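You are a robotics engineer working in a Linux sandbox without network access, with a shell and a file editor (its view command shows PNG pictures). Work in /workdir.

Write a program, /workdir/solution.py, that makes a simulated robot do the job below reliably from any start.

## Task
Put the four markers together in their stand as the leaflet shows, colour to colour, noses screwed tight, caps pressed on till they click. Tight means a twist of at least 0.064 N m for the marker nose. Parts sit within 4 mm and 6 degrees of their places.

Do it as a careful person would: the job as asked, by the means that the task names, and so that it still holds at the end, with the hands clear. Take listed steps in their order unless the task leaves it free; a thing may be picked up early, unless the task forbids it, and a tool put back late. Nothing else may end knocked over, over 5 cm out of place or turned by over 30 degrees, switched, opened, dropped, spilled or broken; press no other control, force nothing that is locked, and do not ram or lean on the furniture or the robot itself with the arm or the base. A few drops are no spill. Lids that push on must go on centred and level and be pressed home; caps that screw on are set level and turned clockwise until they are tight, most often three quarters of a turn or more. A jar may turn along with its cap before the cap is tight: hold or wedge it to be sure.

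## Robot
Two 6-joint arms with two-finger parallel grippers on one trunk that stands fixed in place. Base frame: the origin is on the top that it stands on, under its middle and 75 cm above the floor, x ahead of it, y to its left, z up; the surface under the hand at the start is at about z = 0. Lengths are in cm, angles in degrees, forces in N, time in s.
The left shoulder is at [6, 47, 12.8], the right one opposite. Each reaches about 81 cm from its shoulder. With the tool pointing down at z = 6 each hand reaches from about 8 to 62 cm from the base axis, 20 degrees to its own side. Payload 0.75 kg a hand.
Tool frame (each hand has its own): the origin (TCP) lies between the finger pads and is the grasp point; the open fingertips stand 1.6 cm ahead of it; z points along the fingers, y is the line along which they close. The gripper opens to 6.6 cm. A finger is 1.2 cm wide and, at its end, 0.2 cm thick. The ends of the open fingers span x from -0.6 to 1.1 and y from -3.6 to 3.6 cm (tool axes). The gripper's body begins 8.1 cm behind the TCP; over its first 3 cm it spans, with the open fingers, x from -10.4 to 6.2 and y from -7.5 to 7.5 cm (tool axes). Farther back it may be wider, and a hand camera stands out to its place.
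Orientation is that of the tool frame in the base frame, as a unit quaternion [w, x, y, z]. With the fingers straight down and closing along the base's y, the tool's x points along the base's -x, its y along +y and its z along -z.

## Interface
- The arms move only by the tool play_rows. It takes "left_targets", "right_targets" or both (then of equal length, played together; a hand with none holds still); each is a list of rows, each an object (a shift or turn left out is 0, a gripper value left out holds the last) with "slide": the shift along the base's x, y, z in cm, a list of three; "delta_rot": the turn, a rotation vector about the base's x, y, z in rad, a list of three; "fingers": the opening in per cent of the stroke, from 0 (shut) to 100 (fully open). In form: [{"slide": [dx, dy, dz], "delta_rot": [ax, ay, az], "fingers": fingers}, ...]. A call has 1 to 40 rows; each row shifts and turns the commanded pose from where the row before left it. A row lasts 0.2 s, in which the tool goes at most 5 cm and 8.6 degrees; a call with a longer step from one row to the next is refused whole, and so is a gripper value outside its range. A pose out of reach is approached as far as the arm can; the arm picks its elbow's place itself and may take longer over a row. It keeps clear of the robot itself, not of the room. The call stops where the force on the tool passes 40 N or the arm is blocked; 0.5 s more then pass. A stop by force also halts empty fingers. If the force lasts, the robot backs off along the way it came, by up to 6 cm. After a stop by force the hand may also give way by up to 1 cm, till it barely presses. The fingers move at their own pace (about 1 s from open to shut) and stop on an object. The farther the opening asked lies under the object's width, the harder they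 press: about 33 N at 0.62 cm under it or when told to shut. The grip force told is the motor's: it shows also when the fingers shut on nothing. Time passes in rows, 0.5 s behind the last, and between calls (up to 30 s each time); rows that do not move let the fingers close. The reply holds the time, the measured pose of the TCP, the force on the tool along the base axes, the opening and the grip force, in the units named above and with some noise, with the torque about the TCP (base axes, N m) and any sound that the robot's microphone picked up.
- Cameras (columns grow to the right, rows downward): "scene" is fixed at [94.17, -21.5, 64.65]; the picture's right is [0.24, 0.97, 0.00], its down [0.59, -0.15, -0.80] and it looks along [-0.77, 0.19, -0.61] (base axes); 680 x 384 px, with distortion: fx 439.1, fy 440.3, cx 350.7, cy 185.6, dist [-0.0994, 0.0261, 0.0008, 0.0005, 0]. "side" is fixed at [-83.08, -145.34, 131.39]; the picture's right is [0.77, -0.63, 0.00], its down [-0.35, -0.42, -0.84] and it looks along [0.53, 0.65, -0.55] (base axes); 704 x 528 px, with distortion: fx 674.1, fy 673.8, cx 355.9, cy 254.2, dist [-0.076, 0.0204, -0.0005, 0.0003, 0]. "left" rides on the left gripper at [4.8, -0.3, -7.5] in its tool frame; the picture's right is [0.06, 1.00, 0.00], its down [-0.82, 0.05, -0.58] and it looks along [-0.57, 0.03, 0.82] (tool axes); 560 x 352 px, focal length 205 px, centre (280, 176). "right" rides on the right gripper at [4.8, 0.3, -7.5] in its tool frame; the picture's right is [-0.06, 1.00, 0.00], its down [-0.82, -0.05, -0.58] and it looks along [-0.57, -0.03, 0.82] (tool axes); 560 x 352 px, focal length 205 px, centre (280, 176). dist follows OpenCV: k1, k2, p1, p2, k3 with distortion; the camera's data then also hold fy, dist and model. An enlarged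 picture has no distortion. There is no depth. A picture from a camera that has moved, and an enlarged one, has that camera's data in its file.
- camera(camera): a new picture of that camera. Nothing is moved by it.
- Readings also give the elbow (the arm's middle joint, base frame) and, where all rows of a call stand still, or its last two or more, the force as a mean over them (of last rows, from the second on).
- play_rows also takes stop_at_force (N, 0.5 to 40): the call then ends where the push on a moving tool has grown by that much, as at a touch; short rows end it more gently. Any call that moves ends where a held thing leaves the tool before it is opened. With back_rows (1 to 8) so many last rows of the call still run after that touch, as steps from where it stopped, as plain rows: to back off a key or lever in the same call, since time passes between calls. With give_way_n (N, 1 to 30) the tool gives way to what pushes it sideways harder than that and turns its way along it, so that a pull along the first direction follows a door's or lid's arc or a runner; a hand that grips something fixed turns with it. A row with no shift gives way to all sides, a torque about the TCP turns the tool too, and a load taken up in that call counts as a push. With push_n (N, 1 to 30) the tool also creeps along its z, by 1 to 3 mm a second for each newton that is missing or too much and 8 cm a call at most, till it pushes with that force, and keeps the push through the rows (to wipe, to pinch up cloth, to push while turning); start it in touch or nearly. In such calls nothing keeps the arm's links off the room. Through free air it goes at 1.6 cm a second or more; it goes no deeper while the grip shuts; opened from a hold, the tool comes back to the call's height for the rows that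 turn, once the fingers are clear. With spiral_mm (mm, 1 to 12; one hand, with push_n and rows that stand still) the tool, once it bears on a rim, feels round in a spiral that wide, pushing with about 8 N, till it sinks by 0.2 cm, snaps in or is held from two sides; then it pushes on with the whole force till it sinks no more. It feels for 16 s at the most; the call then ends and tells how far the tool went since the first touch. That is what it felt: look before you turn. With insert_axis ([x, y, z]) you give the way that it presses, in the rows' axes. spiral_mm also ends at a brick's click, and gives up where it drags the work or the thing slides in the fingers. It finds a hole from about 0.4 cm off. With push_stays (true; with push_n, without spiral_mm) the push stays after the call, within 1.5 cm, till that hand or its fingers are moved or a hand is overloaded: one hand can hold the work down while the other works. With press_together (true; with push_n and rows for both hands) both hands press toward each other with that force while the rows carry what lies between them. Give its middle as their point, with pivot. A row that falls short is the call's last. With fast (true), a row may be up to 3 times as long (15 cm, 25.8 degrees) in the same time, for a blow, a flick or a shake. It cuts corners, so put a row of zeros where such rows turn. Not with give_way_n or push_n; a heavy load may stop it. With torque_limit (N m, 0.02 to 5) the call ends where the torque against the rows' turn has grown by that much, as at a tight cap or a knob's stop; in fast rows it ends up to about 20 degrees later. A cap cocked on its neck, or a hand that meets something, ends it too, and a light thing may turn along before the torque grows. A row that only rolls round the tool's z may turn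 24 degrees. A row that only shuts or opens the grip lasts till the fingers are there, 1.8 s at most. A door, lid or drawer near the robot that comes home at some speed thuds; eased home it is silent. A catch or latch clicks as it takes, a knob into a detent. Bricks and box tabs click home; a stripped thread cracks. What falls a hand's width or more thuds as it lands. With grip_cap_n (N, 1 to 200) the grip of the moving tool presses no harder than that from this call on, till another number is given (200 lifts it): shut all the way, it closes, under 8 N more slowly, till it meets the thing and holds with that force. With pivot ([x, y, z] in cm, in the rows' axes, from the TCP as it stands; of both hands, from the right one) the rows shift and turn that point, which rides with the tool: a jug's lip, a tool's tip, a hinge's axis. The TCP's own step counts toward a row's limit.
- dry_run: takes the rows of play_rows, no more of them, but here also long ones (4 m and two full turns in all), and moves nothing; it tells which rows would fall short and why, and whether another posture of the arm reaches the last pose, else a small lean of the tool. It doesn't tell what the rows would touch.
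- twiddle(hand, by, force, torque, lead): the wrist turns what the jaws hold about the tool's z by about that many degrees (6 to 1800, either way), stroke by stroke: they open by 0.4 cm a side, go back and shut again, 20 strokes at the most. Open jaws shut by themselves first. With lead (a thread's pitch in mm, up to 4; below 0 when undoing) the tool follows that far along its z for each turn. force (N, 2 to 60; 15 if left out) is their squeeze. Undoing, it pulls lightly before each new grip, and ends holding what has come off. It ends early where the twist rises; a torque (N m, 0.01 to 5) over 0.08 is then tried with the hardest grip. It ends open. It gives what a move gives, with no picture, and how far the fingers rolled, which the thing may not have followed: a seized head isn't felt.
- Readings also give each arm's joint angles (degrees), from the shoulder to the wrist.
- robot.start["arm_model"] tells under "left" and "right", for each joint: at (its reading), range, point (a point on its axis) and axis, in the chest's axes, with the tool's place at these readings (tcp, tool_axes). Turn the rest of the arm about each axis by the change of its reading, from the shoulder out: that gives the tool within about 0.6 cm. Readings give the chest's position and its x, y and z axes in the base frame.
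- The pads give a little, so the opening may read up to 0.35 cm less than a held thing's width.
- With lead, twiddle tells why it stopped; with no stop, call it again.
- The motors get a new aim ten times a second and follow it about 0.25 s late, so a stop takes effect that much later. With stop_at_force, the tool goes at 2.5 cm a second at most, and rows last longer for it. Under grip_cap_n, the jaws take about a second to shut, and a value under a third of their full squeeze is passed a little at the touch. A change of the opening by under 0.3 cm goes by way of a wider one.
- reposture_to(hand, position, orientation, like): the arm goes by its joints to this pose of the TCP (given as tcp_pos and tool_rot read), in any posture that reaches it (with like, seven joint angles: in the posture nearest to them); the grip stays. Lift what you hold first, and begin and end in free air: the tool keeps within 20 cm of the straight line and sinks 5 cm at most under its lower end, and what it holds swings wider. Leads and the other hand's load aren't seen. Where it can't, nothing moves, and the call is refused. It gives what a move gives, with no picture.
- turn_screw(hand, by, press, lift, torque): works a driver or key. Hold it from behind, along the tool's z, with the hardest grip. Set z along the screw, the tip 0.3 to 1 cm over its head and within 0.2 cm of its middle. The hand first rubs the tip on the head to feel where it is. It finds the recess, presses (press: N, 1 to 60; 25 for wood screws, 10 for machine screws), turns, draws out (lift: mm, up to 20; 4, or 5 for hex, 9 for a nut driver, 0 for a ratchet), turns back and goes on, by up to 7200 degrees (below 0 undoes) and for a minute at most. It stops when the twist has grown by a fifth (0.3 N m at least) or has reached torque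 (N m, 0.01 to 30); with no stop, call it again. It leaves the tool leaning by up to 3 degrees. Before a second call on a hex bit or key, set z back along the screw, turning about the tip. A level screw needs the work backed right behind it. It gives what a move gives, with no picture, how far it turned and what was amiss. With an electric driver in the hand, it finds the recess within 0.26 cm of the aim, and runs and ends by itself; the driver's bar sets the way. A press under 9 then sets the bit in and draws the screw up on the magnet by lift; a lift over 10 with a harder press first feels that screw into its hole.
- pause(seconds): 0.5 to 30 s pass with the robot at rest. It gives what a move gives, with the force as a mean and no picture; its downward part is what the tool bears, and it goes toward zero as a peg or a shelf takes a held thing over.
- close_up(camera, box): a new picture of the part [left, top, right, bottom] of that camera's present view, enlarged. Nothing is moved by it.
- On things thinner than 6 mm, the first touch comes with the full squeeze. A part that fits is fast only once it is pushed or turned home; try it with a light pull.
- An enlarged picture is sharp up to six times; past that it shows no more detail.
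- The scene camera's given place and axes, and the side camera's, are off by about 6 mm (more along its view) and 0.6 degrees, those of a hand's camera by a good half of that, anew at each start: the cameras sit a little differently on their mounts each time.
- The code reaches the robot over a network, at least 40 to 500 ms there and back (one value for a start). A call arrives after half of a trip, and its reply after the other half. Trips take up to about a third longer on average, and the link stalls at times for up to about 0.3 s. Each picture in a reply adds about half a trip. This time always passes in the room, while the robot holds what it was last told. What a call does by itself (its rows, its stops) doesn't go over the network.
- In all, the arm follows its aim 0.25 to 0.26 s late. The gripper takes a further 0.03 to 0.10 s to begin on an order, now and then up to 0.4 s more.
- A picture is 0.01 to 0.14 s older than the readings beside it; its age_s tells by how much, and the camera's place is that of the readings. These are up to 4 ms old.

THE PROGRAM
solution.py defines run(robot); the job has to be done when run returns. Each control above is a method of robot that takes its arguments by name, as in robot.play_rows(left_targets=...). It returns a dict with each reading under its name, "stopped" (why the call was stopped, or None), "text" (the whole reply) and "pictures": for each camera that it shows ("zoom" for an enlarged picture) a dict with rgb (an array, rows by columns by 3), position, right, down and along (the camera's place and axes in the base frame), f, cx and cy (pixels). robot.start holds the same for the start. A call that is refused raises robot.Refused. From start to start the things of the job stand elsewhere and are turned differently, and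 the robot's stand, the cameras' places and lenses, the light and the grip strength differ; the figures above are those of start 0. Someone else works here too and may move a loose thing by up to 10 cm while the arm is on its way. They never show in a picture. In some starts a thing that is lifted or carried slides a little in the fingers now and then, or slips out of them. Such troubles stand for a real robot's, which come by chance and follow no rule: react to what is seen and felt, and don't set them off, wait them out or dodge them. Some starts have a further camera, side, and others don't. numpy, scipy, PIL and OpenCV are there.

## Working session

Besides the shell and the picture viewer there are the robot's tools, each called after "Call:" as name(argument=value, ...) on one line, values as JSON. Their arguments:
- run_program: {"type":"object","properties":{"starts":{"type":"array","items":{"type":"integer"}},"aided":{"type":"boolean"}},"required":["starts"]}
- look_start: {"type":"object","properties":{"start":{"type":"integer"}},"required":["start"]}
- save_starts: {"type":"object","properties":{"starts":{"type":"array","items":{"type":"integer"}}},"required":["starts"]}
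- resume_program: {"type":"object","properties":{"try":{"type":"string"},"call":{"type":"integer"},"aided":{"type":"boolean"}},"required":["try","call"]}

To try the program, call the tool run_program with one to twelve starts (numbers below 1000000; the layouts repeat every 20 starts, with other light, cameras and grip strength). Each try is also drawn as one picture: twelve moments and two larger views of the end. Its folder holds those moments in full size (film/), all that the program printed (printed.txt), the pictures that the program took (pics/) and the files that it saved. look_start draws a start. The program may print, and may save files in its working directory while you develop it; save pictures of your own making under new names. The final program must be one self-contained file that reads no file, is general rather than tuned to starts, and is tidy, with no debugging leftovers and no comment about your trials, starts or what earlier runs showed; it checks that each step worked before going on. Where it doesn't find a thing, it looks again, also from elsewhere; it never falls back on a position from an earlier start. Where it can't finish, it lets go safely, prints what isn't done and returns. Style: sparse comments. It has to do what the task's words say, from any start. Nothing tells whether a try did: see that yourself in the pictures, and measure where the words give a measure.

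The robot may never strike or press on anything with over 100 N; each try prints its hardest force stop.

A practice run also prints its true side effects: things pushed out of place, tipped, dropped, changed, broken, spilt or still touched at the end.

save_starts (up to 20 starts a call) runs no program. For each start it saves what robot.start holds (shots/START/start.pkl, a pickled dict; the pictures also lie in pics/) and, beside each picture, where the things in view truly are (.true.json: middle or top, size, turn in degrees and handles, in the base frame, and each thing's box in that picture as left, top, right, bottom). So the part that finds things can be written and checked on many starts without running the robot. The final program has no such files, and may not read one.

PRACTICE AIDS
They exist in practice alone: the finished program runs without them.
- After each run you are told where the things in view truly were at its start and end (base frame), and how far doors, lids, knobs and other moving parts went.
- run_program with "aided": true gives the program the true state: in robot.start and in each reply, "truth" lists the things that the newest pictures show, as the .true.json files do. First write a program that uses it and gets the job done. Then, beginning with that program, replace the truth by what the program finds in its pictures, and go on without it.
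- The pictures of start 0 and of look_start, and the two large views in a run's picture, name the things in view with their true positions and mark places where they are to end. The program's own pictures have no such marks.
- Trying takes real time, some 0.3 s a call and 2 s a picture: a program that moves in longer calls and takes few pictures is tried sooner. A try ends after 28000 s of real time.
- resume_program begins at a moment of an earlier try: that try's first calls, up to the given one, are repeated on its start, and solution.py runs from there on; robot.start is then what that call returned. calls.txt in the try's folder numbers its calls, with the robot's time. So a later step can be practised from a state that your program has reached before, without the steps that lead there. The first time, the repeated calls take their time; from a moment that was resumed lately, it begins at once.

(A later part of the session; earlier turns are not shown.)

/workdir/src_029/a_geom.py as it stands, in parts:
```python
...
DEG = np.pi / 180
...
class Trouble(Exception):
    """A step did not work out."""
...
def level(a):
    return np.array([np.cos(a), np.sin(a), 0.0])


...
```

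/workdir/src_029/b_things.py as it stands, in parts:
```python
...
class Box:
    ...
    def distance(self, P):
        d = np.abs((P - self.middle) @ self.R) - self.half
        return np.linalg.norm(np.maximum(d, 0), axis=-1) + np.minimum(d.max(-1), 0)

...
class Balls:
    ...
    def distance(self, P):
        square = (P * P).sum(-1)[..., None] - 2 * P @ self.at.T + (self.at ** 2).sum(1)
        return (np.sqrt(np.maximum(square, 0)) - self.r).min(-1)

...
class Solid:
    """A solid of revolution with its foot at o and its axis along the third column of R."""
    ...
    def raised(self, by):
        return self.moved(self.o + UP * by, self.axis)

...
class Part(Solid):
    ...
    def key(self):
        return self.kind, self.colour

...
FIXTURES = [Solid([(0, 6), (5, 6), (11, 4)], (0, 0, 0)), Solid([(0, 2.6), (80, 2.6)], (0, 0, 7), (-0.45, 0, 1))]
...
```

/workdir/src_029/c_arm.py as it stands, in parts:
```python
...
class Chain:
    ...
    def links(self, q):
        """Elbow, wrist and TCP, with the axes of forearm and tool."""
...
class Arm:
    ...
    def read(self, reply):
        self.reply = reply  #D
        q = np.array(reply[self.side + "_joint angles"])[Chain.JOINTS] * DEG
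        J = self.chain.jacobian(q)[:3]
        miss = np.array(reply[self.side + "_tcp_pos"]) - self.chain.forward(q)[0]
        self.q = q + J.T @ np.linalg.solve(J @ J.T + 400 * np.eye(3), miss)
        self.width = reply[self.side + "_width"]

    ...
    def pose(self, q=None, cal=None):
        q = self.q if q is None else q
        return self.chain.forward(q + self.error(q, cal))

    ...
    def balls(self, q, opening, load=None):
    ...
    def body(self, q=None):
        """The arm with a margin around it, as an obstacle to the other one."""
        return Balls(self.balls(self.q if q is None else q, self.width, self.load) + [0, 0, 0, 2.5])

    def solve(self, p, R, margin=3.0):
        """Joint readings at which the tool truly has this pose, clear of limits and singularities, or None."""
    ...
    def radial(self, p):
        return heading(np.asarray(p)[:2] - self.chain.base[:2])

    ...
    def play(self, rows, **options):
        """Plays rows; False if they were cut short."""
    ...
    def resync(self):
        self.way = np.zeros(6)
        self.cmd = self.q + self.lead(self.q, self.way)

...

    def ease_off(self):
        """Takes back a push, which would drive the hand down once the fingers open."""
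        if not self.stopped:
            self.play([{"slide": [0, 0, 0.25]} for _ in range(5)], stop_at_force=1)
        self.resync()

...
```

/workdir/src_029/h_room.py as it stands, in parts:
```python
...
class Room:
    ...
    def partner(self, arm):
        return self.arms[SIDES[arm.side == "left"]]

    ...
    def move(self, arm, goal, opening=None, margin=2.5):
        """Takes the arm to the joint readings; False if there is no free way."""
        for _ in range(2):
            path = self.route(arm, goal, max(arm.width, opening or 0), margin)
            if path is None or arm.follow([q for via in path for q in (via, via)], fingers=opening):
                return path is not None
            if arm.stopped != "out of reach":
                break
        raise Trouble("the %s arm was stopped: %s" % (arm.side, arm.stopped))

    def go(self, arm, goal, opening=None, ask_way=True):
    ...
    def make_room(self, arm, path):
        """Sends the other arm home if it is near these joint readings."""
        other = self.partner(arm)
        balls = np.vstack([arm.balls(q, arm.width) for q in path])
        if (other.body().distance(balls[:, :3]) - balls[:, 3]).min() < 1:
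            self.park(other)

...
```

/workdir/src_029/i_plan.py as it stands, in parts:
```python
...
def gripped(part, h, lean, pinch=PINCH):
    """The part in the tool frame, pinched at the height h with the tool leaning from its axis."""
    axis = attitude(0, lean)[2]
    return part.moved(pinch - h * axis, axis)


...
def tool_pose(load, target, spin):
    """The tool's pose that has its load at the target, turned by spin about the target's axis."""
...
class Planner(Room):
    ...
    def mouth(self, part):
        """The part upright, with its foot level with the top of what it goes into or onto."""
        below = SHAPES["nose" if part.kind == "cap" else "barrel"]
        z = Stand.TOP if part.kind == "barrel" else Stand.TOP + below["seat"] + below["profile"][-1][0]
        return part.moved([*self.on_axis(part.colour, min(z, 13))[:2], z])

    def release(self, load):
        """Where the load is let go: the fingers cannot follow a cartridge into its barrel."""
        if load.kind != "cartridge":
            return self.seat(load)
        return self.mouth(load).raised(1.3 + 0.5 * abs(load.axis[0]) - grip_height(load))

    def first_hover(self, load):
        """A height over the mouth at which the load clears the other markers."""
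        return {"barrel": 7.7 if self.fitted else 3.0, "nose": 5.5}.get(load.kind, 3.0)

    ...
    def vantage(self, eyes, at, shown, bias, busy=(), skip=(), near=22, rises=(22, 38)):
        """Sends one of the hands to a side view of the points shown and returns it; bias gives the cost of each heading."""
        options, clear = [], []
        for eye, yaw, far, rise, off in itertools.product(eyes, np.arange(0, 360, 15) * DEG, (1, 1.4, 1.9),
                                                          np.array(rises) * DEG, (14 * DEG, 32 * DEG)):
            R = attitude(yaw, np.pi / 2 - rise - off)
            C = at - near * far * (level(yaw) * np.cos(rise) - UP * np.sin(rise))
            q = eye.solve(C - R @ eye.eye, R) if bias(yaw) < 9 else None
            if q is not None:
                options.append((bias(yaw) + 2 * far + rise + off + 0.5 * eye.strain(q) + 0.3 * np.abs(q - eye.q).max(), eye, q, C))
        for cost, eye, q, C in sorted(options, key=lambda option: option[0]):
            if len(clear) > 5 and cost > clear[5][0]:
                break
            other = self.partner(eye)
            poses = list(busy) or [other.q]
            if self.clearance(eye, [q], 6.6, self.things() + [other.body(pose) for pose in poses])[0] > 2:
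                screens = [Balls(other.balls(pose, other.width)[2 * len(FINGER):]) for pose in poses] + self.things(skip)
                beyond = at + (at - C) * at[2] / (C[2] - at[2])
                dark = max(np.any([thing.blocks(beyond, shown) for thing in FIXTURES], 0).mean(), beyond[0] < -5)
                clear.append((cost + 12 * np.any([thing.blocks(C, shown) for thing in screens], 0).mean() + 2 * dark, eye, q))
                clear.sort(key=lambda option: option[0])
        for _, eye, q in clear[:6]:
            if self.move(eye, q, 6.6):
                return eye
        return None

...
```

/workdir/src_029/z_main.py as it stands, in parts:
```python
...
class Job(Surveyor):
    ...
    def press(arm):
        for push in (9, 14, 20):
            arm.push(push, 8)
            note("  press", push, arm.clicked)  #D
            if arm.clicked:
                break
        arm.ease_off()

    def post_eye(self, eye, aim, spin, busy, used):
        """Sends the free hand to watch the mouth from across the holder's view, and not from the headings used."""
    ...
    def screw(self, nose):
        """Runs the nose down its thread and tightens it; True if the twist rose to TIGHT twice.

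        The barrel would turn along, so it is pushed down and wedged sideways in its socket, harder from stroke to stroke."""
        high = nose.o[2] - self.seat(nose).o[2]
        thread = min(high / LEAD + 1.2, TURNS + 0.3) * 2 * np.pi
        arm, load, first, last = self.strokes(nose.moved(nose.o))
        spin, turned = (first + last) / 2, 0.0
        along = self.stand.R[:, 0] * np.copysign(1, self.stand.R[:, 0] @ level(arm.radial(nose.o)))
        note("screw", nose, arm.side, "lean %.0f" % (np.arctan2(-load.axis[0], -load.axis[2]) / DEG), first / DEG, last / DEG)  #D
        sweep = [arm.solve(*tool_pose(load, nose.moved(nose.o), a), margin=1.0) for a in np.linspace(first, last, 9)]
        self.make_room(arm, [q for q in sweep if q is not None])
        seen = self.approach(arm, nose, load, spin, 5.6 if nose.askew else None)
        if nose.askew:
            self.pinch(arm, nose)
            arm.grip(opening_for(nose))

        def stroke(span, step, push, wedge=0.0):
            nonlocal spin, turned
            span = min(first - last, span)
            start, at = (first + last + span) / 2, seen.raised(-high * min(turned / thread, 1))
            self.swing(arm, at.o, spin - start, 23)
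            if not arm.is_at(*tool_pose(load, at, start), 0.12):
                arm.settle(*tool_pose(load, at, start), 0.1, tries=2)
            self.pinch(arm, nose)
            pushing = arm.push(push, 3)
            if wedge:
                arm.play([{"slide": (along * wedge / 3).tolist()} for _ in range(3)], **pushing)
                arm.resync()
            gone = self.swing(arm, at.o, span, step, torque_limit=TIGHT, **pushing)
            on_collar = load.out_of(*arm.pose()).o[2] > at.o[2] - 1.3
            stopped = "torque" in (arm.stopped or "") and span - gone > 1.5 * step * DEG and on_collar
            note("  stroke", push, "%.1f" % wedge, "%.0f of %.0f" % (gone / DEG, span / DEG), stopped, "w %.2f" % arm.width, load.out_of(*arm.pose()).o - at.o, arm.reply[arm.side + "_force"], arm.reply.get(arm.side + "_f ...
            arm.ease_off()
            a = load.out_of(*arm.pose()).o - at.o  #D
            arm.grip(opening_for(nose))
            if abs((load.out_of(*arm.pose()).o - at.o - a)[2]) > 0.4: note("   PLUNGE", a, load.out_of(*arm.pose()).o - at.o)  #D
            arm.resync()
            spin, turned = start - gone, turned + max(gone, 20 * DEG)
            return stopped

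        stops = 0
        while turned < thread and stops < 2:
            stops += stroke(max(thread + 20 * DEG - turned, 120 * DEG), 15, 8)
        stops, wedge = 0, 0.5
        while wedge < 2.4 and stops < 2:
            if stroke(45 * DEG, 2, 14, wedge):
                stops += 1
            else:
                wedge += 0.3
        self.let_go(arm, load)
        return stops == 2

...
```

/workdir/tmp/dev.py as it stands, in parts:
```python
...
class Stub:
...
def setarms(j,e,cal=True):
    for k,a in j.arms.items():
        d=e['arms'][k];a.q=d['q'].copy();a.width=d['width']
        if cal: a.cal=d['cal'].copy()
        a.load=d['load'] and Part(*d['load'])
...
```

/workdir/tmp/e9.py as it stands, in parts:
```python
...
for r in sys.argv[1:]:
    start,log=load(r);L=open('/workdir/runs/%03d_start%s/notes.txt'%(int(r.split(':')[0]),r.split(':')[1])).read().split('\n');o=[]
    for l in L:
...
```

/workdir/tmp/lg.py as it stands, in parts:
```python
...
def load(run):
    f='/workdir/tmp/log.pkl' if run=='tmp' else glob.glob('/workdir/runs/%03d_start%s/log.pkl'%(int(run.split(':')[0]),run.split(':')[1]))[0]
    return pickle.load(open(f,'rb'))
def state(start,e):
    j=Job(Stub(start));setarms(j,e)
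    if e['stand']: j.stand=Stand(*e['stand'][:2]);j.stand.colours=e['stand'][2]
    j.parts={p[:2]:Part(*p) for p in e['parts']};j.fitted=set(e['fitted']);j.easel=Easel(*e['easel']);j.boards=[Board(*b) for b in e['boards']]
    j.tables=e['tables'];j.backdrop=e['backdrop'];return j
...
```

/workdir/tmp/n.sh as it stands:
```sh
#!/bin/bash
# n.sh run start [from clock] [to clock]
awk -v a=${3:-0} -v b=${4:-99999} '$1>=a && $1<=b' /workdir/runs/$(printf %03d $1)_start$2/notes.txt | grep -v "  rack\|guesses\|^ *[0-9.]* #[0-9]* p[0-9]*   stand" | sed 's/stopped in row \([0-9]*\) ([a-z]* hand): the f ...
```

```bash
cd /workdir/tmp; for s in 600 603 608 609; do echo == $s; ./n.sh 29 $s | grep -B4 -A3 -E "TROUBLE" | cut -c1-260; done; grep -h "    !" ../runs/029_*/notes.txt | sed 's/^.*!//' | cut -c1-150 | sort | uniq -c | sort -rn | head
```

```text
== 600
1336.5 #718 p122 let go [0.03 0.07 0. ]
1338.0 #720 p123 inspect blue cap [ 0.02 -0.09 -0.01] [0.03 0.01] merit 0.94 agree 0.98
1338.0 #720 p123 pick red cap [ 41.08 -35.66 2. ] right lean 28 spin 135
1343.3 #722 p124 sight red cap [ 1.58 -1.72 0.06] [-0. -0. 1.] share 0.03 agree 0.00 [0. 0. 0.01 0.03 0.01 0.03 0.03 0.03 0. 0. ]
1343.3 #722 p124 TROUBLE the red cap is not where it was
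1398.0 #756 p137 stand [27.57 2.85 3.7 ] -93.7748047030058 0.9806138933764136
1398.0 #756 p137 stock [52.89 3.7 0.7 ] [array([33.6, 25.6, 0. ]), array([ 33.6, -21.6, 0. ])] [] [('green barrel', [27.5, -7.1, 5.5]), ('blue barrel', [28.0, -0.5, 5.5]), ('red barrel', [28
1398.0 #756 p137 pick red cap [ 43.26 -44.93 2. ] right lean 28 spin 255
== 603
1702.6 #763 p110 let go [-0. 0.02 -0.01]
1707.3 #766 p111 inspect green nose [-0.04 -0. -0.03] [-0.14 0.06] merit 0.82 agree 0.95
1707.3 #766 p111 pick black cap [42.15 1.9 2. ] left lean 15 spin 330
1713.4 #768 p112 sight black cap [ 1.66 0.15 -0.03] [-0. 0. 1.] share 0.06 agree 0.15 [0.03 0.06 0.03 0.03 0.03 0.04 0.04 0.04 0.02 0.02]
1713.4 #768 p112 TROUBLE the black cap is not where it was
1777.4 #802 p125 stand [23.38 5.7 3.7 ] 144.97016388742907 0.9188034188034188
1777.4 #802 p125 stock [53.68 8.31 0.7 ] [array([38.4, 30.8, 0. ]), array([ 38.4, -16.4, 0. ])] [] [('black barrel', [31.1, -0.5, 5.5]), ('red barrel', [25.7, 3.3, 5.5]), ('blue barrel', [20
1777.4 #802 p125 pick black cap [49.1 6.55 2. ] left lean 15 spin 285
== 608
1857.2 #798 p124 let go [-0. 0.01 0.01]
1859.0 #800 p125 inspect red cap [ 0. -0.01 -0.04] [-0.04 -0.02] merit 0.88 agree 0.99
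1859.0 #800 p125 pick blue cap [ 24.67 -39.85 2. ] right lean 0 spin 90
1865.2 #802 p126 sight blue cap [-0.54 -1.62 0.01] [0. 0. 1.] share 0.00 agree 0.00 [0. 0. 0. 0. 0. 0. 0. 0. 0. 0.]
1865.2 #802 p126 TROUBLE the blue cap is not where it was
1934.5 #836 p139 stand [21.93 -3.02 3.7 ] 34.737608078360346 0.9787709497206704
1934.5 #836 p139 stock [57.87 -4.6 0.7 ] [array([39.2, 20. , 0. ]), array([ 40.4, -26.8, 0. ])] [] [('black barrel', [13.5, -8.2, 5.5]), ('red barrel', [18.9, -4.4, 5.5]), ('blue barrel', [2
1934.5 #836 p139 pick blue cap [ 22.8 -46.16 2. ] right lean 0 spin 330
== 609
 437.1 #235 p60 at grip [ 0. -0.13 -0.05]
 439.6 #237 p60 insert blue cartridge [29.28 6.06 10.25] spin 255
 452.6 #240 p60 ! ["right hand out of reach, approached as far as the arm can: row 21 (row 21: the arm would meet the robot's body; short by 3.7 cm and 4.0 degrees)"] None
 453.5 #241 p60 ! ["right hand out of reach, approached as far as the arm can: row 1 (row 1: the arm would meet the robot's body; short by 4.5 cm and 4.0 degrees)"] None
 453.5 #241 p60 TROUBLE the right arm was stopped: out of reach
 487.8 #261 p67 stand [32.37 6.96 3.7 ] -174.35521864520598 0.9969325153374233
 487.8 #261 p67 stock [50.32 8.04 0.7 ] [array([33.2, 25.6, 0. ]), array([ 34.4, -21.2, 0. ])] [('cartridge', 'green')] [('black barrel', [42.3, 7.3, 5.5]), ('red barrel', [35.7, 6.7, 5.5]),
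 514.6 #275 p74 stand [32.37 6.95 3.7 ] -174.33612322277236 0.9895522388059701
     14  ['heard: snap'] stopped in row 20 (right hand): the force on the tool changed by as much as was asked; the commanded pose now lies on the row's line,
     14  ['heard: snap'] None
      7  ['heard: snap'] stopped in row 19 (right hand): the force on the tool changed by as much as was asked; the commanded pose now lies on the row's line,
      3  ['heard: snap'] stopped in row 3 (right hand): the force on the tool changed by as much as was asked; the commanded pose now lies on the row's line, 
      2  ['heard: snap'] stopped in row 21 (right hand): the force on the tool changed by as much as was asked; the commanded pose now lies on the row's line,
      2  ['heard: snap'] stopped in row 20 (left hand): the force on the tool changed by as much as was asked; the commanded pose now lies on the row's line, 
      2  ['heard: snap'] stopped in row 19 (left hand): the force on the tool changed by as much as was asked; the commanded pose now lies on the row's line, 
      2  ['heard: snap'] stopped in row 15 (right hand): the force on the tool changed by as much as was asked; the commanded pose now lies on the row's line,
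      1  ['heard: snap'] stopped in row 23 (right hand): the force on the tool changed by as much as was asked; the commanded pose now lies on the row's line,
      1  ['heard: snap'] stopped in row 17 (right hand): the force on the tool changed by as much as was asked; the commanded pose now lies on the row's line,
```

```bash
cd /workdir/tmp; ./n.sh 28 507 | grep -B2 -A1 -E "robot's body" | cut -c1-260; grep -l "robot's body" ../runs/02*/notes.txt; ls ../runs/029_start609 ; sed -n '238,243p' ../runs/029_start609/calls.txt | cut -c1-300; cat > dbg.py <<'E'
from lg import *
start,log=load('29:609')
for i in (60,):
    j=state(start,log[i])
    for s,a in j.arms.items(): print(i,s,a.q/DEG,a.pose()[0],a.chain.links(a.q)[0])
E
python3 dbg.py
```

```text
 671.4 #475 p90 at grip [0.16 0.01 0.08]
 673.8 #477 p90 insert blue nose [35.17 -7.36 10.25] spin 285
 682.2 #479 p90 ! ["left hand out of reach, approached as far as the arm can: row 24 (row 24: the arm would meet the robot's body; short by 1.1 cm and 1.0 degrees)"] None
 683.0 #480 p90 ! ["left hand out of reach, approached as far as the arm can: row 1 (row 1: the arm would meet the robot's body; short by 1.2 cm and 1.0 degrees)"] None
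 683.0 #480 p90 TROUBLE the left arm was stopped: out of reach
../runs/022_start318/notes.txt
../runs/025_start408/notes.txt
../runs/025_start413/notes.txt
../runs/028_start500/notes.txt
../runs/028_start507/notes.txt
../runs/028_start518/notes.txt
../runs/029_start609/notes.txt
calls.txt
film
film.png
log.pkl
notes.txt
pics
printed.txt
solution.py
238 444.4 s play_rows
239 446.6 s play_rows
240 452.6 s play_rows
241 453.5 s play_rows
242 454.7 s play_rows
243 455.8 s play_rows
60 left [  51.64   -4.93  110.01   -0.77   77.22 -101.6 ] [25.96 22.47 15.4 ] [ 8.08 44.37 43.2 ]
60 right [ 75.12   5.47 110.6  -63.9   28.1   73.1 ] [27.59 -1.6  17.45] [  8.26 -38.5   42.1 ]
```

```bash
cd /workdir/tmp; for r in "22 318" "25 408" "25 413" "28 500" "28 518"; do ./n.sh $r | grep -B1 -A1 -E "robot's body" | cut -c1-230; echo; done;  ./n.sh 29 609 | grep -B6 "robot's body" | head -5 | cut -c1-200; ls ../runs/029_start609/film; cat world.py | head -40
```

```text
1336.4 #723 p121 pick blue cap [ 18.68 -30.84 1.18] right lean 52 spin 345
1342.2 #724 p121 ! ["right hand out of reach, approached as far as the arm can: row 23 (row 23: the arm would meet the robot's body; short by 0.3 cm and 6.0 degrees)"] None
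1343.7 #726 p122 sight blue cap [ 0.09 -0.11 -0.03] [ 0.03 -1. -0.02] share 0.85 agree 1.00
1348.6 #729 p122 ! ["right hand out of reach, approached as far as the arm can: row 3 (row 3: the arm would meet the robot's body; short by 0.4 cm and 0.0 degrees)"] None
1348.6 #729 p122 at grip [-0.03 -0.05 -1.11]
--
1422.0 #768 p137 pick blue cap [ 18.68 -30.84 1.18] right lean 52 spin 345
1427.7 #769 p137 ! ["right hand out of reach, approached as far as the arm can: row 22 (row 22: the arm would meet the robot's body; short by 0.3 cm and 6.0 degrees)"] None
1429.1 #771 p138 sight blue cap [ 0.1 -0.12 -0.02] [ 0.03 -1. -0.02] share 0.84 agree 1.00
1432.4 #773 p138 ! ["right hand out of reach, approached as far as the arm can: row 3 (row 3: the arm would meet the robot's body; short by 0.3 cm and 0.0 degrees)"] None
1432.4 #773 p138 at grip [ 0.12 0.06 -0.96]
--
1553.8 #837 p159 pick blue cap [ 18.63 -30.92 1.18] right lean 52 spin 345
1559.8 #838 p159 ! ["right hand out of reach, approached as far as the arm can: row 23 (row 23: the arm would meet the robot's body; short by 0.4 cm and 8.0 degrees)"] None
1561.5 #840 p160 sight blue cap [ 0.13 -0.02 -0.02] [ 0.02 -1. -0.02] share 0.81 agree 1.00
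1568.1 #844 p160 ! ["right hand out of reach, approached as far as the arm can: row 3 (row 3: the arm would meet the robot's body; short by 0.4 cm and 0.0 degrees)"] None
1568.1 #844 p160 at grip [ 0.02 -0.1 -1.05]
--
1640.9 #882 p175 pick blue cap [ 18.68 -30.84 1.18] right lean 52 spin 345
1647.1 #883 p175 ! ["right hand out of reach, approached as far as the arm can: row 23 (row 23: the arm would meet the robot's body; short by 0.4 cm and 7.0 degrees)"] None
1648.5 #885 p176 sight blue cap [ 0.07 -0.11 -0.02] [ 0.03 -1. -0.01] share 0.83 agree 1.00
1655.5 #889 p176 ! ["right hand out of reach, approached as far as the arm can: row 4 (row 4: the arm would meet the robot's body; short by 0.7 cm and 0.0 degrees)"] None
1655.5 #889 p176 at grip [ 0.13 -0.07 -0.77]
--
1732.8 #928 p191 pick blue cap [ 18.69 -30.92 1.18] right lean 52 spin 345
1738.6 #929 p191 ! ["right hand out of reach, approached as far as the arm can: row 22 (row 22: the arm would meet the robot's body; short by 0.3 cm and 6.0 degrees)"] None
1740.1 #931 p192 sight blue cap [ 0.07 -0.03 -0.02] [ 0.03 -1. -0.02] share 0.86 agree 1.00
1746.8 #935 p192 ! ["right hand out of reach, approached as far as the arm can: row 3 (row 3: the arm would meet the robot's body; short by 0.4 cm and 0.0 degrees)"] None
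1746.8 #935 p192 at grip [ 0.09 0.06 -0.99]

 328.4 #196 p46 insert black cartridge [13.53 -8.37 10.25] spin 285
 342.3 #199 p46 ! ["right hand out of reach, approached as far as the arm can: row 24 (row 24: the arm would meet the robot's body; short by 1.3 cm and 4.0 degrees)"] None
 348.8 #203 p48 align [0.97 0.93 0.82] agree 0.96 slid [-0.08 -0.02 0.03] tilt [0.41 0.35] miss [ 0.23 -0.06 3. ] tool [ 0.05 -0.08 0.01]

1620.1 #754 p126 insert red cap [12.78 12.35 15.42] spin 285
1634.4 #757 p126 ! ["right hand out of reach, approached as far as the arm can: row 21 (row 21: the arm would meet the robot's body; short by 1.6 cm and 2.0 degrees)"] None
1635.6 #758 p126 ! ["right hand out of reach, approached as far as the arm can: row 1 (row 1: the arm would meet the robot's body; short by 2.2 cm and 3.0 degrees)"] None
1635.6 #758 p126 TROUBLE the right arm was stopped: out of reach

 756.5 #457 p147 TROUBLE the green cartridge stands 0.4 cm too high
 761.0 #460 p147 ! ["left hand out of reach, approached as far as the arm can: row 5 (row 5: the arm would meet the robot's body; short by 1.3 cm and 2.0 degrees)"] None
 814.7 #492 p160 stand [27.56 2.83 3.7 ] -93.70091638567582 0.9882537196554424

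1735.2 #942 p196 let go [-0.03 -0.18 -0.24]
1736.5 #943 p196 ! ["right hand out of reach, approached as far as the arm can: row 3 (row 3: the arm would meet the robot's body; short by 0.8 cm and 0.0 degrees)"] None
1736.5 #944 p197 inspect blue cap [ 0.04 -0.04 0.06] [-0.15 -0.07] merit 0.92 agree 0.97
1741.3 #947 p197 ! ["right hand out of reach, approached as far as the arm can: row 1 (row 1: the arm would meet the robot's body; short by 1.0 cm and 0.0 degrees)"] None

 421.4 #228 p58 let go [ 0.01 -0.01 -0.22]
 423.0 #230 p59 inspect red cartridge [-0. -0. -0.] [ 0.02 -0.07] merit 0.82 agree 0.00
 423.0 #230 p59 pick blue cartridge [26.1 22.4 6.1] left lean 0 spin 210
 430.9 #232 p60 sight blue cartridge [-0.16 0.02 0.31] [-0.01 -0. 1. ] share 0.92 agree 0.24 [0.92 0.84 0.83 0.92 0.92]
 437.1 #235 p60 at grip [ 0. -0.13 -0.05]
00_0s.png
01_53s.png
02_118s.png
03_187s.png
04_294s.png
05_455s.png
06_633s.png
07_865s.png
08_1068s.png
09_1319s.png
10_1549s.png
11_1835s.png
from fake import *
NAME={'marker barrel':'barrel','ink cartridge':'cartridge','marker nose':'nose','nib cap':'cap'}
def world(n):
    """perceived state of a surveyed start (cached)"""
    f=f'/workdir/tmp/world_{n}.pkl'
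    if not os.path.exists(f):
        j,V=survey(n);st=j.stand
        for v in V[:2]: refine([(v,stiffness(.8,.8))],[(st,None)],(6,4,3,2,2),FIXTURES)
        V=V[:1]+V[2:];G=table_grid(2,0,(10,-38),(44,14)).reshape(-1,3)
        tables={cam:np.median(np.vstack([v.sample(v.project(G[v.sees(G,FIXTURES+[st])])) for v in V if v.camera==cam]),0) for cam in('scene','left','right')}
        grid,top=mosaic(V,tables,.8,FIXTURES+[st]);ea=find_easel(grid,top,V,FIXTURES+[st]);B=find_boards(grid,top);bd=find_backdrop(grid,top)
        st.colours=ring_colours(V,tables,st);votes=[Votes(v,tables[v.camera],FIXTURES+[st,ea],bd) for v in V]
        F=find_in_rack(votes,B[0]);print([round(judge(votes,p)[1],2) for p in F])
        for v,p in itertools.product(votes,F): v.explain(p.hull(.4),p.colour)
        for c in COLOURS: F+=find_loose(votes,c,[k for k in KINDS if not any(p.key==(k,c) for p in F)],B)
        pickle.dump(dict(stand=(st.o,heading(st.R[:,0]),st.colours),easel=(ea.o,heading(ea.R[:,0])),boards=[(b.middle,heading(b.R[:,0]),b.rails) for b in B],parts=[(p.kind,p.colour,p.o,p.axis) for p in F]),open(f,'wb'))
    return pickle.load(open(f,'rb'))
def fill(j,w):
    j.stand=Stand(*w['stand'][:2]);j.stand.colours=w['stand'][2];j.easel=Easel(*w['easel']);j.boards=[Board(*b) for b in w['boards']]
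    j.parts={p[:2]:Part(*p) for p in w['parts']}
    for k,p in j.parts.items():
        if p.kind=='cap' and not p.upright and j.boards[1].distance(p.o)>j.boards[1].distance(p.at(4)): j.parts[k]=p.reversed()
    return j
```

View /workdir/runs/029_start609/film/05_455s.png

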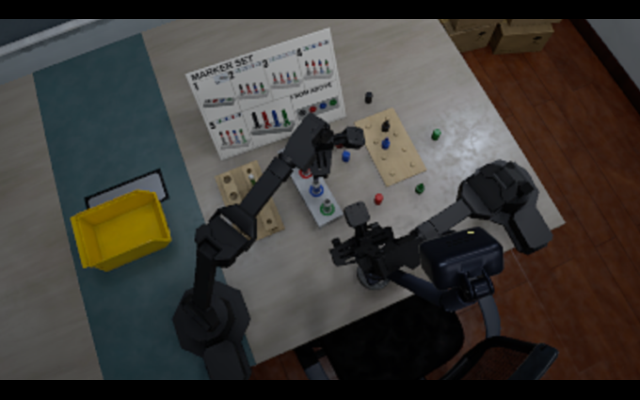

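```bash
cd /workdir/tmp; cat fake.py | head -50; cat > dbg.py <<'E'
from lg import *
import re
def rep(r,i,side,key,lean,spin,spin_in):
    start,log=load(r);j=state(start,log[i]);arm=j.arms[side];eye=j.partner(arm)
    part=j.parts.pop(key);arm.load=gripped(part,part.shape['grips'][0],lean*DEG);arm.width=2*part.radius
    aim=j.mouth(arm.load);gap=j.first_hover(arm.load);spin=spin_in*DEG
    busy=[arm.solve(*tool_pose(arm.load, at, spin), margin=1.0) for at in (aim.raised(gap), aim, j.release(arm.load))]
    def follow(a):
        def f(path,**k):
            for q0,q1 in zip([a.q]+path[::2],path[::2]):
                for q in np.linspace(q0,q1,5)[1:]:
                    b=a.balls(q,6.6);o=j.partner(a).body()
                    g=[(t.distance(b[:,:3])-b[:,3]) for t in FIXTURES+[o]]
                    print(a.side,(q/DEG).round(),a.pose(q)[0].round(),[('%.1f@%d'%(x.min(),x.argmin())) for x in g])
                print()
            a.q=path[-1];return True
        return f
    for a in j.arms.values(): a.follow=follow(a)
    j.make_room(arm,busy);arm.q=busy[0];print('eye')
    j.post_eye(eye,aim,spin,busy,[])
rep('29:609',60,'left',('cartridge','blue'),0,210,255)
E
timeout 200 python3 dbg.py
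```

```text
# kinematic stand-in for checking motions offline
from dev import *
class Fake:
    class Refused(Exception): pass
    def __init__(s,n):
        s.start=pickle.load(open(f'/workdir/shots/{n}/start.pkl','rb'));s.ch={k:Chain(s.start,k) for k in SIDES}
        s.q={k:np.array(s.start[k+'_joint angles'])[Chain.JOINTS]*DEG for k in SIDES};s.w={k:6.6 for k in SIDES};s.clock=0;s.hold={k:0 for k in SIDES}
    def play_rows(s,**k):
        side='left' if 'left_targets' in k else 'right';s.cmd=getattr(s,'cmd',None) or {k:v.copy() for k,v in s.q.items()};p,R=s.ch[side].forward(s.cmd[side])
        for r in k[side+'_targets']:
            assert norm(r.get('slide',[0]))<=5 and norm(r.get('delta_rot',[0]))<=24*DEG
            p=p+r.get('slide',0);R=rot(r.get('delta_rot',[0,0,0]))@R;s.clock+=.2
            if 'fingers' in r: s.w[side]=max(r['fingers']*.066,s.hold[side])
            q=s.ch[side].inverse(p,R);assert q is not None;s.cmd[side]=q;a=types.SimpleNamespace(chain=s.ch[side]);b=Arm.band(a,q);a.band=lambda q:b;q=q-Arm.lead(a,q,0);s.q[side]=np.clip(s.q[side],q-b,q+b)
        s.clock+=.8;o=dict(stopped=None,text='',clock=s.clock)
        for d in SIDES:
            o[d+'_joint angles']=np.insert(s.q[d],2,0)/DEG;o[d+'_tcp_pos']=s.ch[d].forward(s.q[d])[0];o[d+'_width']=s.w[d]
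        return o
right [ 57.  -5. 112. -48.  45.  50.] [ 38. -17.  21.] ['30.1@39', '32.1@47', '7.5@61', '54.8@33', '23.0@33']
right [ 38. -16. 113. -33.  61.  26.] [ 39. -33.  24.] ['39.7@39', '41.7@49', '7.5@61', '68.1@39', '36.3@33']
right [ 20. -26. 114. -17.  78.   3.] [ 33. -42.  25.] ['42.8@61', '42.3@61', '7.0@61', '76.5@39', '45.9@33']
right [  1. -37. 115.  -2.  94. -20.] [ 25. -46.  27.] ['41.1@61', '40.2@54', '6.0@61', '80.4@33', '50.4@33']

eye
right [ 24. -35. 112.  -5.  94.   8.] [ 25. -39.  28.] ['41.4@7', '41.9@39', '6.2@61', '74.4@39', '23.0@33']
right [ 48. -34. 110.  -9.  93.  37.] [ 22. -33.  29.] ['35.8@1', '36.1@39', '6.4@61', '68.3@39', '17.5@33']
right [ 71. -32. 107. -13.  92.  66.] [ 17. -27.  30.] ['30.0@1', '29.5@11', '6.5@61', '62.6@7', '14.8@10']
right [ 94. -31. 105. -17.  91.  95.] [  9. -23.  31.] ['26.0@1', '23.1@11', '6.7@61', '58.8@1', '16.2@8']

right [ 96. -13.  90. -23.  94.  95.] [ 10. -15.  32.] ['22.5@1', '17.9@11', '7.6@61', '51.4@1', '11.0@8']
right [ 98.   5.  75. -29.  96.  95.] [10. -7. 30.] ['18.4@1', '11.6@41', '7.1@61', '42.9@7', '7.3@43']
right [ 99.  22.  61. -35.  98.  95.] [10.  0. 25.] ['13.5@15', '6.5@41', '5.1@61', '34.2@9', '6.1@42']
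right [101.  40.  46. -41. 101.  95.] [ 9.  6. 19.] ['7.9@15', '2.4@48', '2.6@61', '25.9@39', '5.8@43']
```

```bash
cd /workdir/tmp; cat > dbg.py <<'E'
from lg import *
import re
VERT=Solid([(0,0.01),(45,0.01)],(0,0,0))
def gaps(a,q):
    b=a.balls(q,6.6);g=[(t.distance(b[:,:3])-b[:,3]) for t in FIXTURES[:2]+[VERT]]
    return [x.min() for x in g],[int(x.argmin()) for x in g],b[g[1].argmin(),:3].round(1),b[g[2].argmin(),:3].round(1)
def rep(r,i,side,key,spin_in):
    start,log=load(r);j=state(start,log[i]);arm=j.arms[side];eye=j.partner(arm)
    L=open('/workdir/runs/%03d_start%s/notes.txt'%(int(r.split(':')[0]),r.split(':')[1])).read()
    lean=int(re.findall(r'pick %s %s .*lean (-?\d+)'%key[::-1],L)[0])
    part=j.parts.pop(key);arm.load=gripped(part,part.shape['grips'][0],lean*DEG);arm.width=2*part.radius
    aim=j.mouth(arm.load);gap=j.first_hover(arm.load);spin=spin_in*DEG
    busy=[arm.solve(*tool_pose(arm.load, at, spin), margin=1.0) for at in (aim.raised(gap), aim, j.release(arm.load))]
    def follow(a):
        def f(path,**k):
            a.q=path[-1];return True
        return f
    for a in j.arms.values(): a.follow=follow(a)
    j.make_room(arm,busy);arm.q=busy[0]
    j.post_eye(eye,aim,spin,busy,[]);g=gaps(eye,eye.q);print(r,eye.side,(eye.q/DEG).round(),np.round(g[0],1),*g[1:],(eye.cal[:6]/DEG).round(1))
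rep('29:609',60,'left',('cartridge','blue'),255)
rep('28:507',90,'right',('nose','blue'),285)
rep('25:408',46,'left',('cartridge','black'),285)
rep('25:413',126,'left',('cap','red'),285)
R=[]
for d in sorted(glob.glob('/workdir/runs/02[589]_*')):
    start,log=pickle.load(open(d+'/log.pkl','rb'));j=Job(Stub(start));seen=set()
    for i,e in enumerate(log[20:],20):
        setarms(j,e)
        for a in j.arms.values():
            k=(a.side,*np.round(a.q,1))
            if k in seen: continue
            seen.add(k);g=gaps(a,a.q);R.append((d[-12:],i,a.side,g))
for k in (1,2):
    print(k,len(R))
    for r in sorted(R,key=lambda r:r[3][0][k])[:12]: print(r[:3],np.round(r[3][0],1),*r[3][1:])
E
timeout 400 python3 dbg.py
```

```text
29:609 right [101.  40.  46. -41. 101.  95.] [ 7.9  2.4 -2.1] [15, 48, 48] [-2.   1.3 34.4] [-2.   1.3 34.4] [-1.7 -0.6 -0.1  5.1 -1.3  0.1]
28:507 left [ 99.  42.  44. -58.  98.  92.] [10.9  3.7 -2.9] [41, 48, 49] [-0.1 -2.6 32.7] [ 0.4  1.6 32.5] [-1.9  0.6 -0.3  4.2  0.2 -1.2]
25:408 right [125.  -6. 123. -57.  75. 113.] [ 8.9  8.  10. ] [1, 33, 8] [ -4.8 -12.4  24.5] [ -0.5 -11.2  21.1] [-1.1 -0.5  0.3  1.1  2.4  1.3]
25:413 right [109.  11.  66. -35.  84.  62.] [18.6  2.1 -0.7] [1, 39, 44] [-6.7  1.  38.2] [-0.3 -1.1 44.8] [-0.8  0.1  0.6  1.4 -0.6 -0.4]
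1 3743
('028_start518', 197, 'right') [ 5.7  1.8 -2.7] [41, 48, 48] [ 1.3  1.3 25.6] [ 1.3  1.3 25.6]
('025_start418', 89, 'right') [13.6  1.9 -3. ] [1, 47, 45] [-5.1  0.5 41.5] [ 0.5  0.4 35.7]
('025_start403', 27, 'right') [ 9.1  2.1 -2.2] [15, 47, 48] [-2.5  2.9 35.2] [-1.7 -1.6 35.3]
('028_start503', 21, 'right') [ 4.7  2.2 -1.4] [41, 47, 47] [ 3.5 -0.8 22.9] [ 3.5 -0.8 22.9]
('029_start603', 21, 'right') [ 4.9  2.3 -1.2] [41, 47, 47] [ 3.7 -0.7 22.7] [ 3.7 -0.7 22.7]
('029_start605', 63, 'right') [12.9  2.3  3.6] [1, 39, 8] [-5.9 -4.8 32.4] [-1.  -4.7 29.2]
('025_start418', 33, 'right') [ 7.3  2.3 -1.5] [1, 47, 39] [-4.5 -6.5 35.2] [ 0.3  0.6 26. ]
('025_start404', 153, 'left') [15.2  2.4 -3.1] [41, 47, 46] [-3.3  1.2 38.4] [ 0.4  1.2 36.7]
('025_start401', 33, 'right') [ 6.7  2.4 -1.1] [1, 39, 33] [-1.1 -1.8 26.2] [ 0.3 -1.  27.4]
('025_start416', 143, 'left') [13.4  2.4 -1.3] [15, 47, 28] [-7.4  6.6 41.8] [ 0.6  0.5 34.1]
('025_start418', 127, 'right') [5.8 2.4 1.4] [41, 47, 47] [ 0.6 -6.4 24.4] [ 0.6 -6.4 24.4]
('025_start416', 171, 'left') [18.8  2.5  4.3] [15, 34, 22] [-8.1  4.6 38.3] [-3.2  4.5 35.1]
2 3743
('029_start603', 127, 'right') [12.7  4.8 -3.8] [1, 47, 47] [-1.  -0.7 39.5] [-1.  -0.7 39.5]
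('029_start607', 69, 'left') [ 9.8  3.1 -3.8] [41, 47, 48] [-0.4 -3.7 32.4] [ 0.1  0.7 32.7]
('028_start502', 114, 'left') [16.6  7.6 -3.5] [15, 47, 47] [ 0.8 -1.3 42. ] [ 0.8 -1.3 42. ]
('025_start406', 67, 'right') [14.7  4.6 -3.4] [1, 47, 46] [-2.4 -1.4 41.9] [ 0.6 -0.7 39.2]
('029_start600', 91, 'right') [16.4  7.9 -3.4] [1, 47, 47] [ 1.3 -1.  41.8] [ 1.3 -1.  41.8]
('029_start604', 130, 'left') [19.5  6.8 -3.2] [15, 47, 46] [-2.2  0.7 47. ] [ 0.9  0.7 44.3]
('025_start404', 153, 'left') [15.2  2.4 -3.1] [41, 47, 46] [-3.3  1.2 38.4] [ 0.4  1.2 36.7]
('028_start514', 154, 'right') [12.   2.9 -3. ] [1, 47, 46] [-3.6 -2.3 40.1] [-1.  -0.8 37.3]
('025_start418', 89, 'right') [13.6  1.9 -3. ] [1, 47, 45] [-5.1  0.5 41.5] [ 0.5  0.4 35.7]
('029_start602', 33, 'right') [ 9.5  2.9 -2.9] [15, 47, 48] [-1.9  3.4 35.5] [-1.2 -1.  35.4]
('028_start517', 138, 'left') [ 9.3  4.3 -2.8] [7, 48, 48] [ 0.3 -1.7 33.9] [ 0.3 -1.7 33.9]
('028_start500', 59, 'right') [10.7  4.6 -2.7] [21, 48, 48] [ 0.2  1.8 34.7] [ 0.2  1.8 34.7]
```

```bash
cd /workdir; python3 - <<'E'
def sub(p,*pairs):
    s=open(p).read()
    for a,b in pairs:
        assert s.count(a)==1,(p,a,s.count(a))
        s=s.replace(a,b)
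    open(p,'w').write(s)
sub('src/h_room.py',('''            if arm.stopped != "out of reach":
                break
        raise Trouble("the %s arm was stopped: %s" % (arm.side, arm.stopped))
''','''            if arm.stopped != "out of reach":
                raise Trouble("the %s arm was stopped: %s" % (arm.side, arm.stopped))
        return False
'''))
sub('src/i_plan.py',('''            if self.move(eye, q, 6.6):
''','''            if self.move(eye, q, 6.6) or np.abs(eye.q - q).max() < 7 * DEG:
'''))
sub('src/z_main.py',('''        along = self.stand.R[:, 0] * np.copysign(1, self.stand.R[:, 0] @ level(arm.radial(nose.o)))
''','''        outward = self.stand.R[:, 0] @ level(arm.radial(nose.o))
        along = self.stand.R[:, 0] * np.copysign(1, outward)
        softness = (1 + 15 * outward ** 2) ** -0.5      # the arm gives four times as much sideways as outward
'''),('''            if wedge:
                arm.play([{"slide": (along * wedge / 3).tolist()} for _ in range(3)], **pushing)
                arm.resync()
''','''            if wedge:
                arm.shove(along * wedge, **pushing)
'''),('''            arm.ease_off()
            a = load''','''            if wedge and not arm.stopped:
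                arm.shove(along * (0.5 - wedge))
            arm.ease_off()
            a = load'''),('''        stops, wedge = 0, 0.5
        while wedge < 2.4 and stops < 2:
            if stroke(45 * DEG, 2, 14, wedge):
                stops += 1
            else:
                wedge += 0.3
''','''        stops, effort = 0, 1.3
        while effort < 4.5 and stops < 2:
            if stroke(45 * DEG, 2, 14, 0.4 + effort * softness):
                stops += 1
            else:
                effort += 0.9
'''))
sub('src/c_arm.py',('''    def ease_off(self):''','''    def shove(self, by, **options):
        """Shifts the command while the hand is held, which makes the arm bear sideways."""
        self.play([{"slide": (by / 4).tolist()} for _ in range(4)], **options)
        self.resync()

    def ease_off(self):'''))
E
./build.sh; cat tmp/st1.py | head -30; cd tmp; timeout 100 python3 st1.py 29 2>&1 | tail -30 | cut -c1-200
```

```text
import re,glob,sys,numpy as np
rows=[]
for f in sorted(sum([glob.glob('/workdir/runs/%03d_*/notes.txt'%int(r)) for r in sys.argv[1:]],[])):
    cur=None;lean=None
    for l in open(f):
        m=re.search(r' pick (\w+ \w+) .* lean (-?\d+)',l)
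        if m: lean=int(m[2])
        m=re.search(r'p(\d+) insert (\w+ \w+)',l)
        if m: cur=dict(run=f.split('/')[3],name=m[2],lean=lean,al=[],p=m[1],enter=0,t0=float(l.split()[0]));rows.append(cur)
        m=re.search(r'p(\d+) +align \[([^\]]*)\].*miss \[([^\]]*)\]',l)
        if m and cur: cur['al'].append((int(m[1]),[float(x) for x in m[2].split()],[float(x) for x in m[3].split()]))
for r in rows:
    a=r['al']
    if not a: continue
    n=len(a);s0=min(x[1][0] for x in a);sb=min([x[1][2] for x in a if len(x[1])>2],default=1)
    if r['lean']>45 or s0<0.62 or sb<0.6 or n>5: print(r['run'],r['name'],'lean',r['lean'],'n',n,'p',[x[0] for x in a][:6],'held',[x[1][0] for x in a][:6],'barrel',[x[1][2] for x in a if len(x[1])>2][:6], 'z',a[-1][2][2])
print(len(rows))
029_start600 green cap lean 66 n 2 p [114, 116] held [0.93, 0.93] barrel [0.92, 0.91] z 1.51
029_start603 red cap lean 66 n 2 p [136, 138] held [0.97, 0.94] barrel [0.96, 0.94] z 1.46
029_start604 blue nose lean 66 n 3 p [81, 83, 85] held [0.86, 0.87, 0.9] barrel [0.86, 0.82, 0.96] z -0.25
029_start606 blue nose lean 66 n 3 p [83, 85, 87] held [0.83, 0.81, 0.82] barrel [0.91, 0.8, 0.95] z -0.22
029_start608 black cap lean 52 n 3 p [114, 116, 118] held [0.75, 0.86, 0.85] barrel [0.9, 0.91, 0.91] z 1.58
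029_start610 green cartridge lean 52 n 2 p [52, 54] held [0.98, 0.99] barrel [0.92, 0.89] z 1.47
193
```

```bash
cd /workdir; grep -h -o "heard: [a-z ]*" runs/02[589]_*/notes.txt | sort | uniq -c; grep -h "heard: [^s]" runs/029_*/notes.txt | cut -c1-200; timeout 500 python3 tmp/sim.py 111 2>&1 | tail -2;  grep -E "stroke" tmp/notes.txt | head -8 | cut -c1-150
```

```text
    140 heard: snap
      7 heard: thud
                          ~~~~^^^^^^^^^^^^^^^^^^^^^^^^^^^^^^^^^^^^^^^^^^^^^^
FileNotFoundError: [Errno 2] No such file or directory: '/workdir/runs/017_start111/log.pkl'
 763.6 #492 p160   stroke 8 0.0 300 of 300 False w 2.48 [-0.29 -0.29 -0.72] [0, 0, 0] None 
 781.0 #500 p160   stroke 8 0.0 300 of 300 False w 2.48 [-0.29 -0.29 -0.71] [0, 0, 0] None 
 798.4 #508 p160   stroke 8 0.0 300 of 300 False w 2.48 [-0.29 -0.29 -0.71] [0, 0, 0] None 
 814.4 #516 p160   stroke 8 0.0 200 of 300 True w 2.48 [-0.32 -0.13 -1.09] [0, 0, 0] None the torque grew
 824.4 #523 p160   stroke 8 0.0 13 of 120 True w 2.48 [-0.12  0.01 -0.03] [0, 0, 0] None the torque grew
 835.0 #531 p160   stroke 14 0.5 2 of 45 True w 2.48 [ 0.09  0.   -0.51] [0, 0, 0] None the torque grew
 845.4 #539 p160   stroke 14 0.5 2 of 45 True w 2.48 [ 0.09  0.   -0.51] [0, 0, 0] None the torque grew
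 904.2 #578 p170   stroke 8 0.0 300 of 300 False w 2.48 [-0.29 -0.2  -0.74] [0, 0, 0] None 
```

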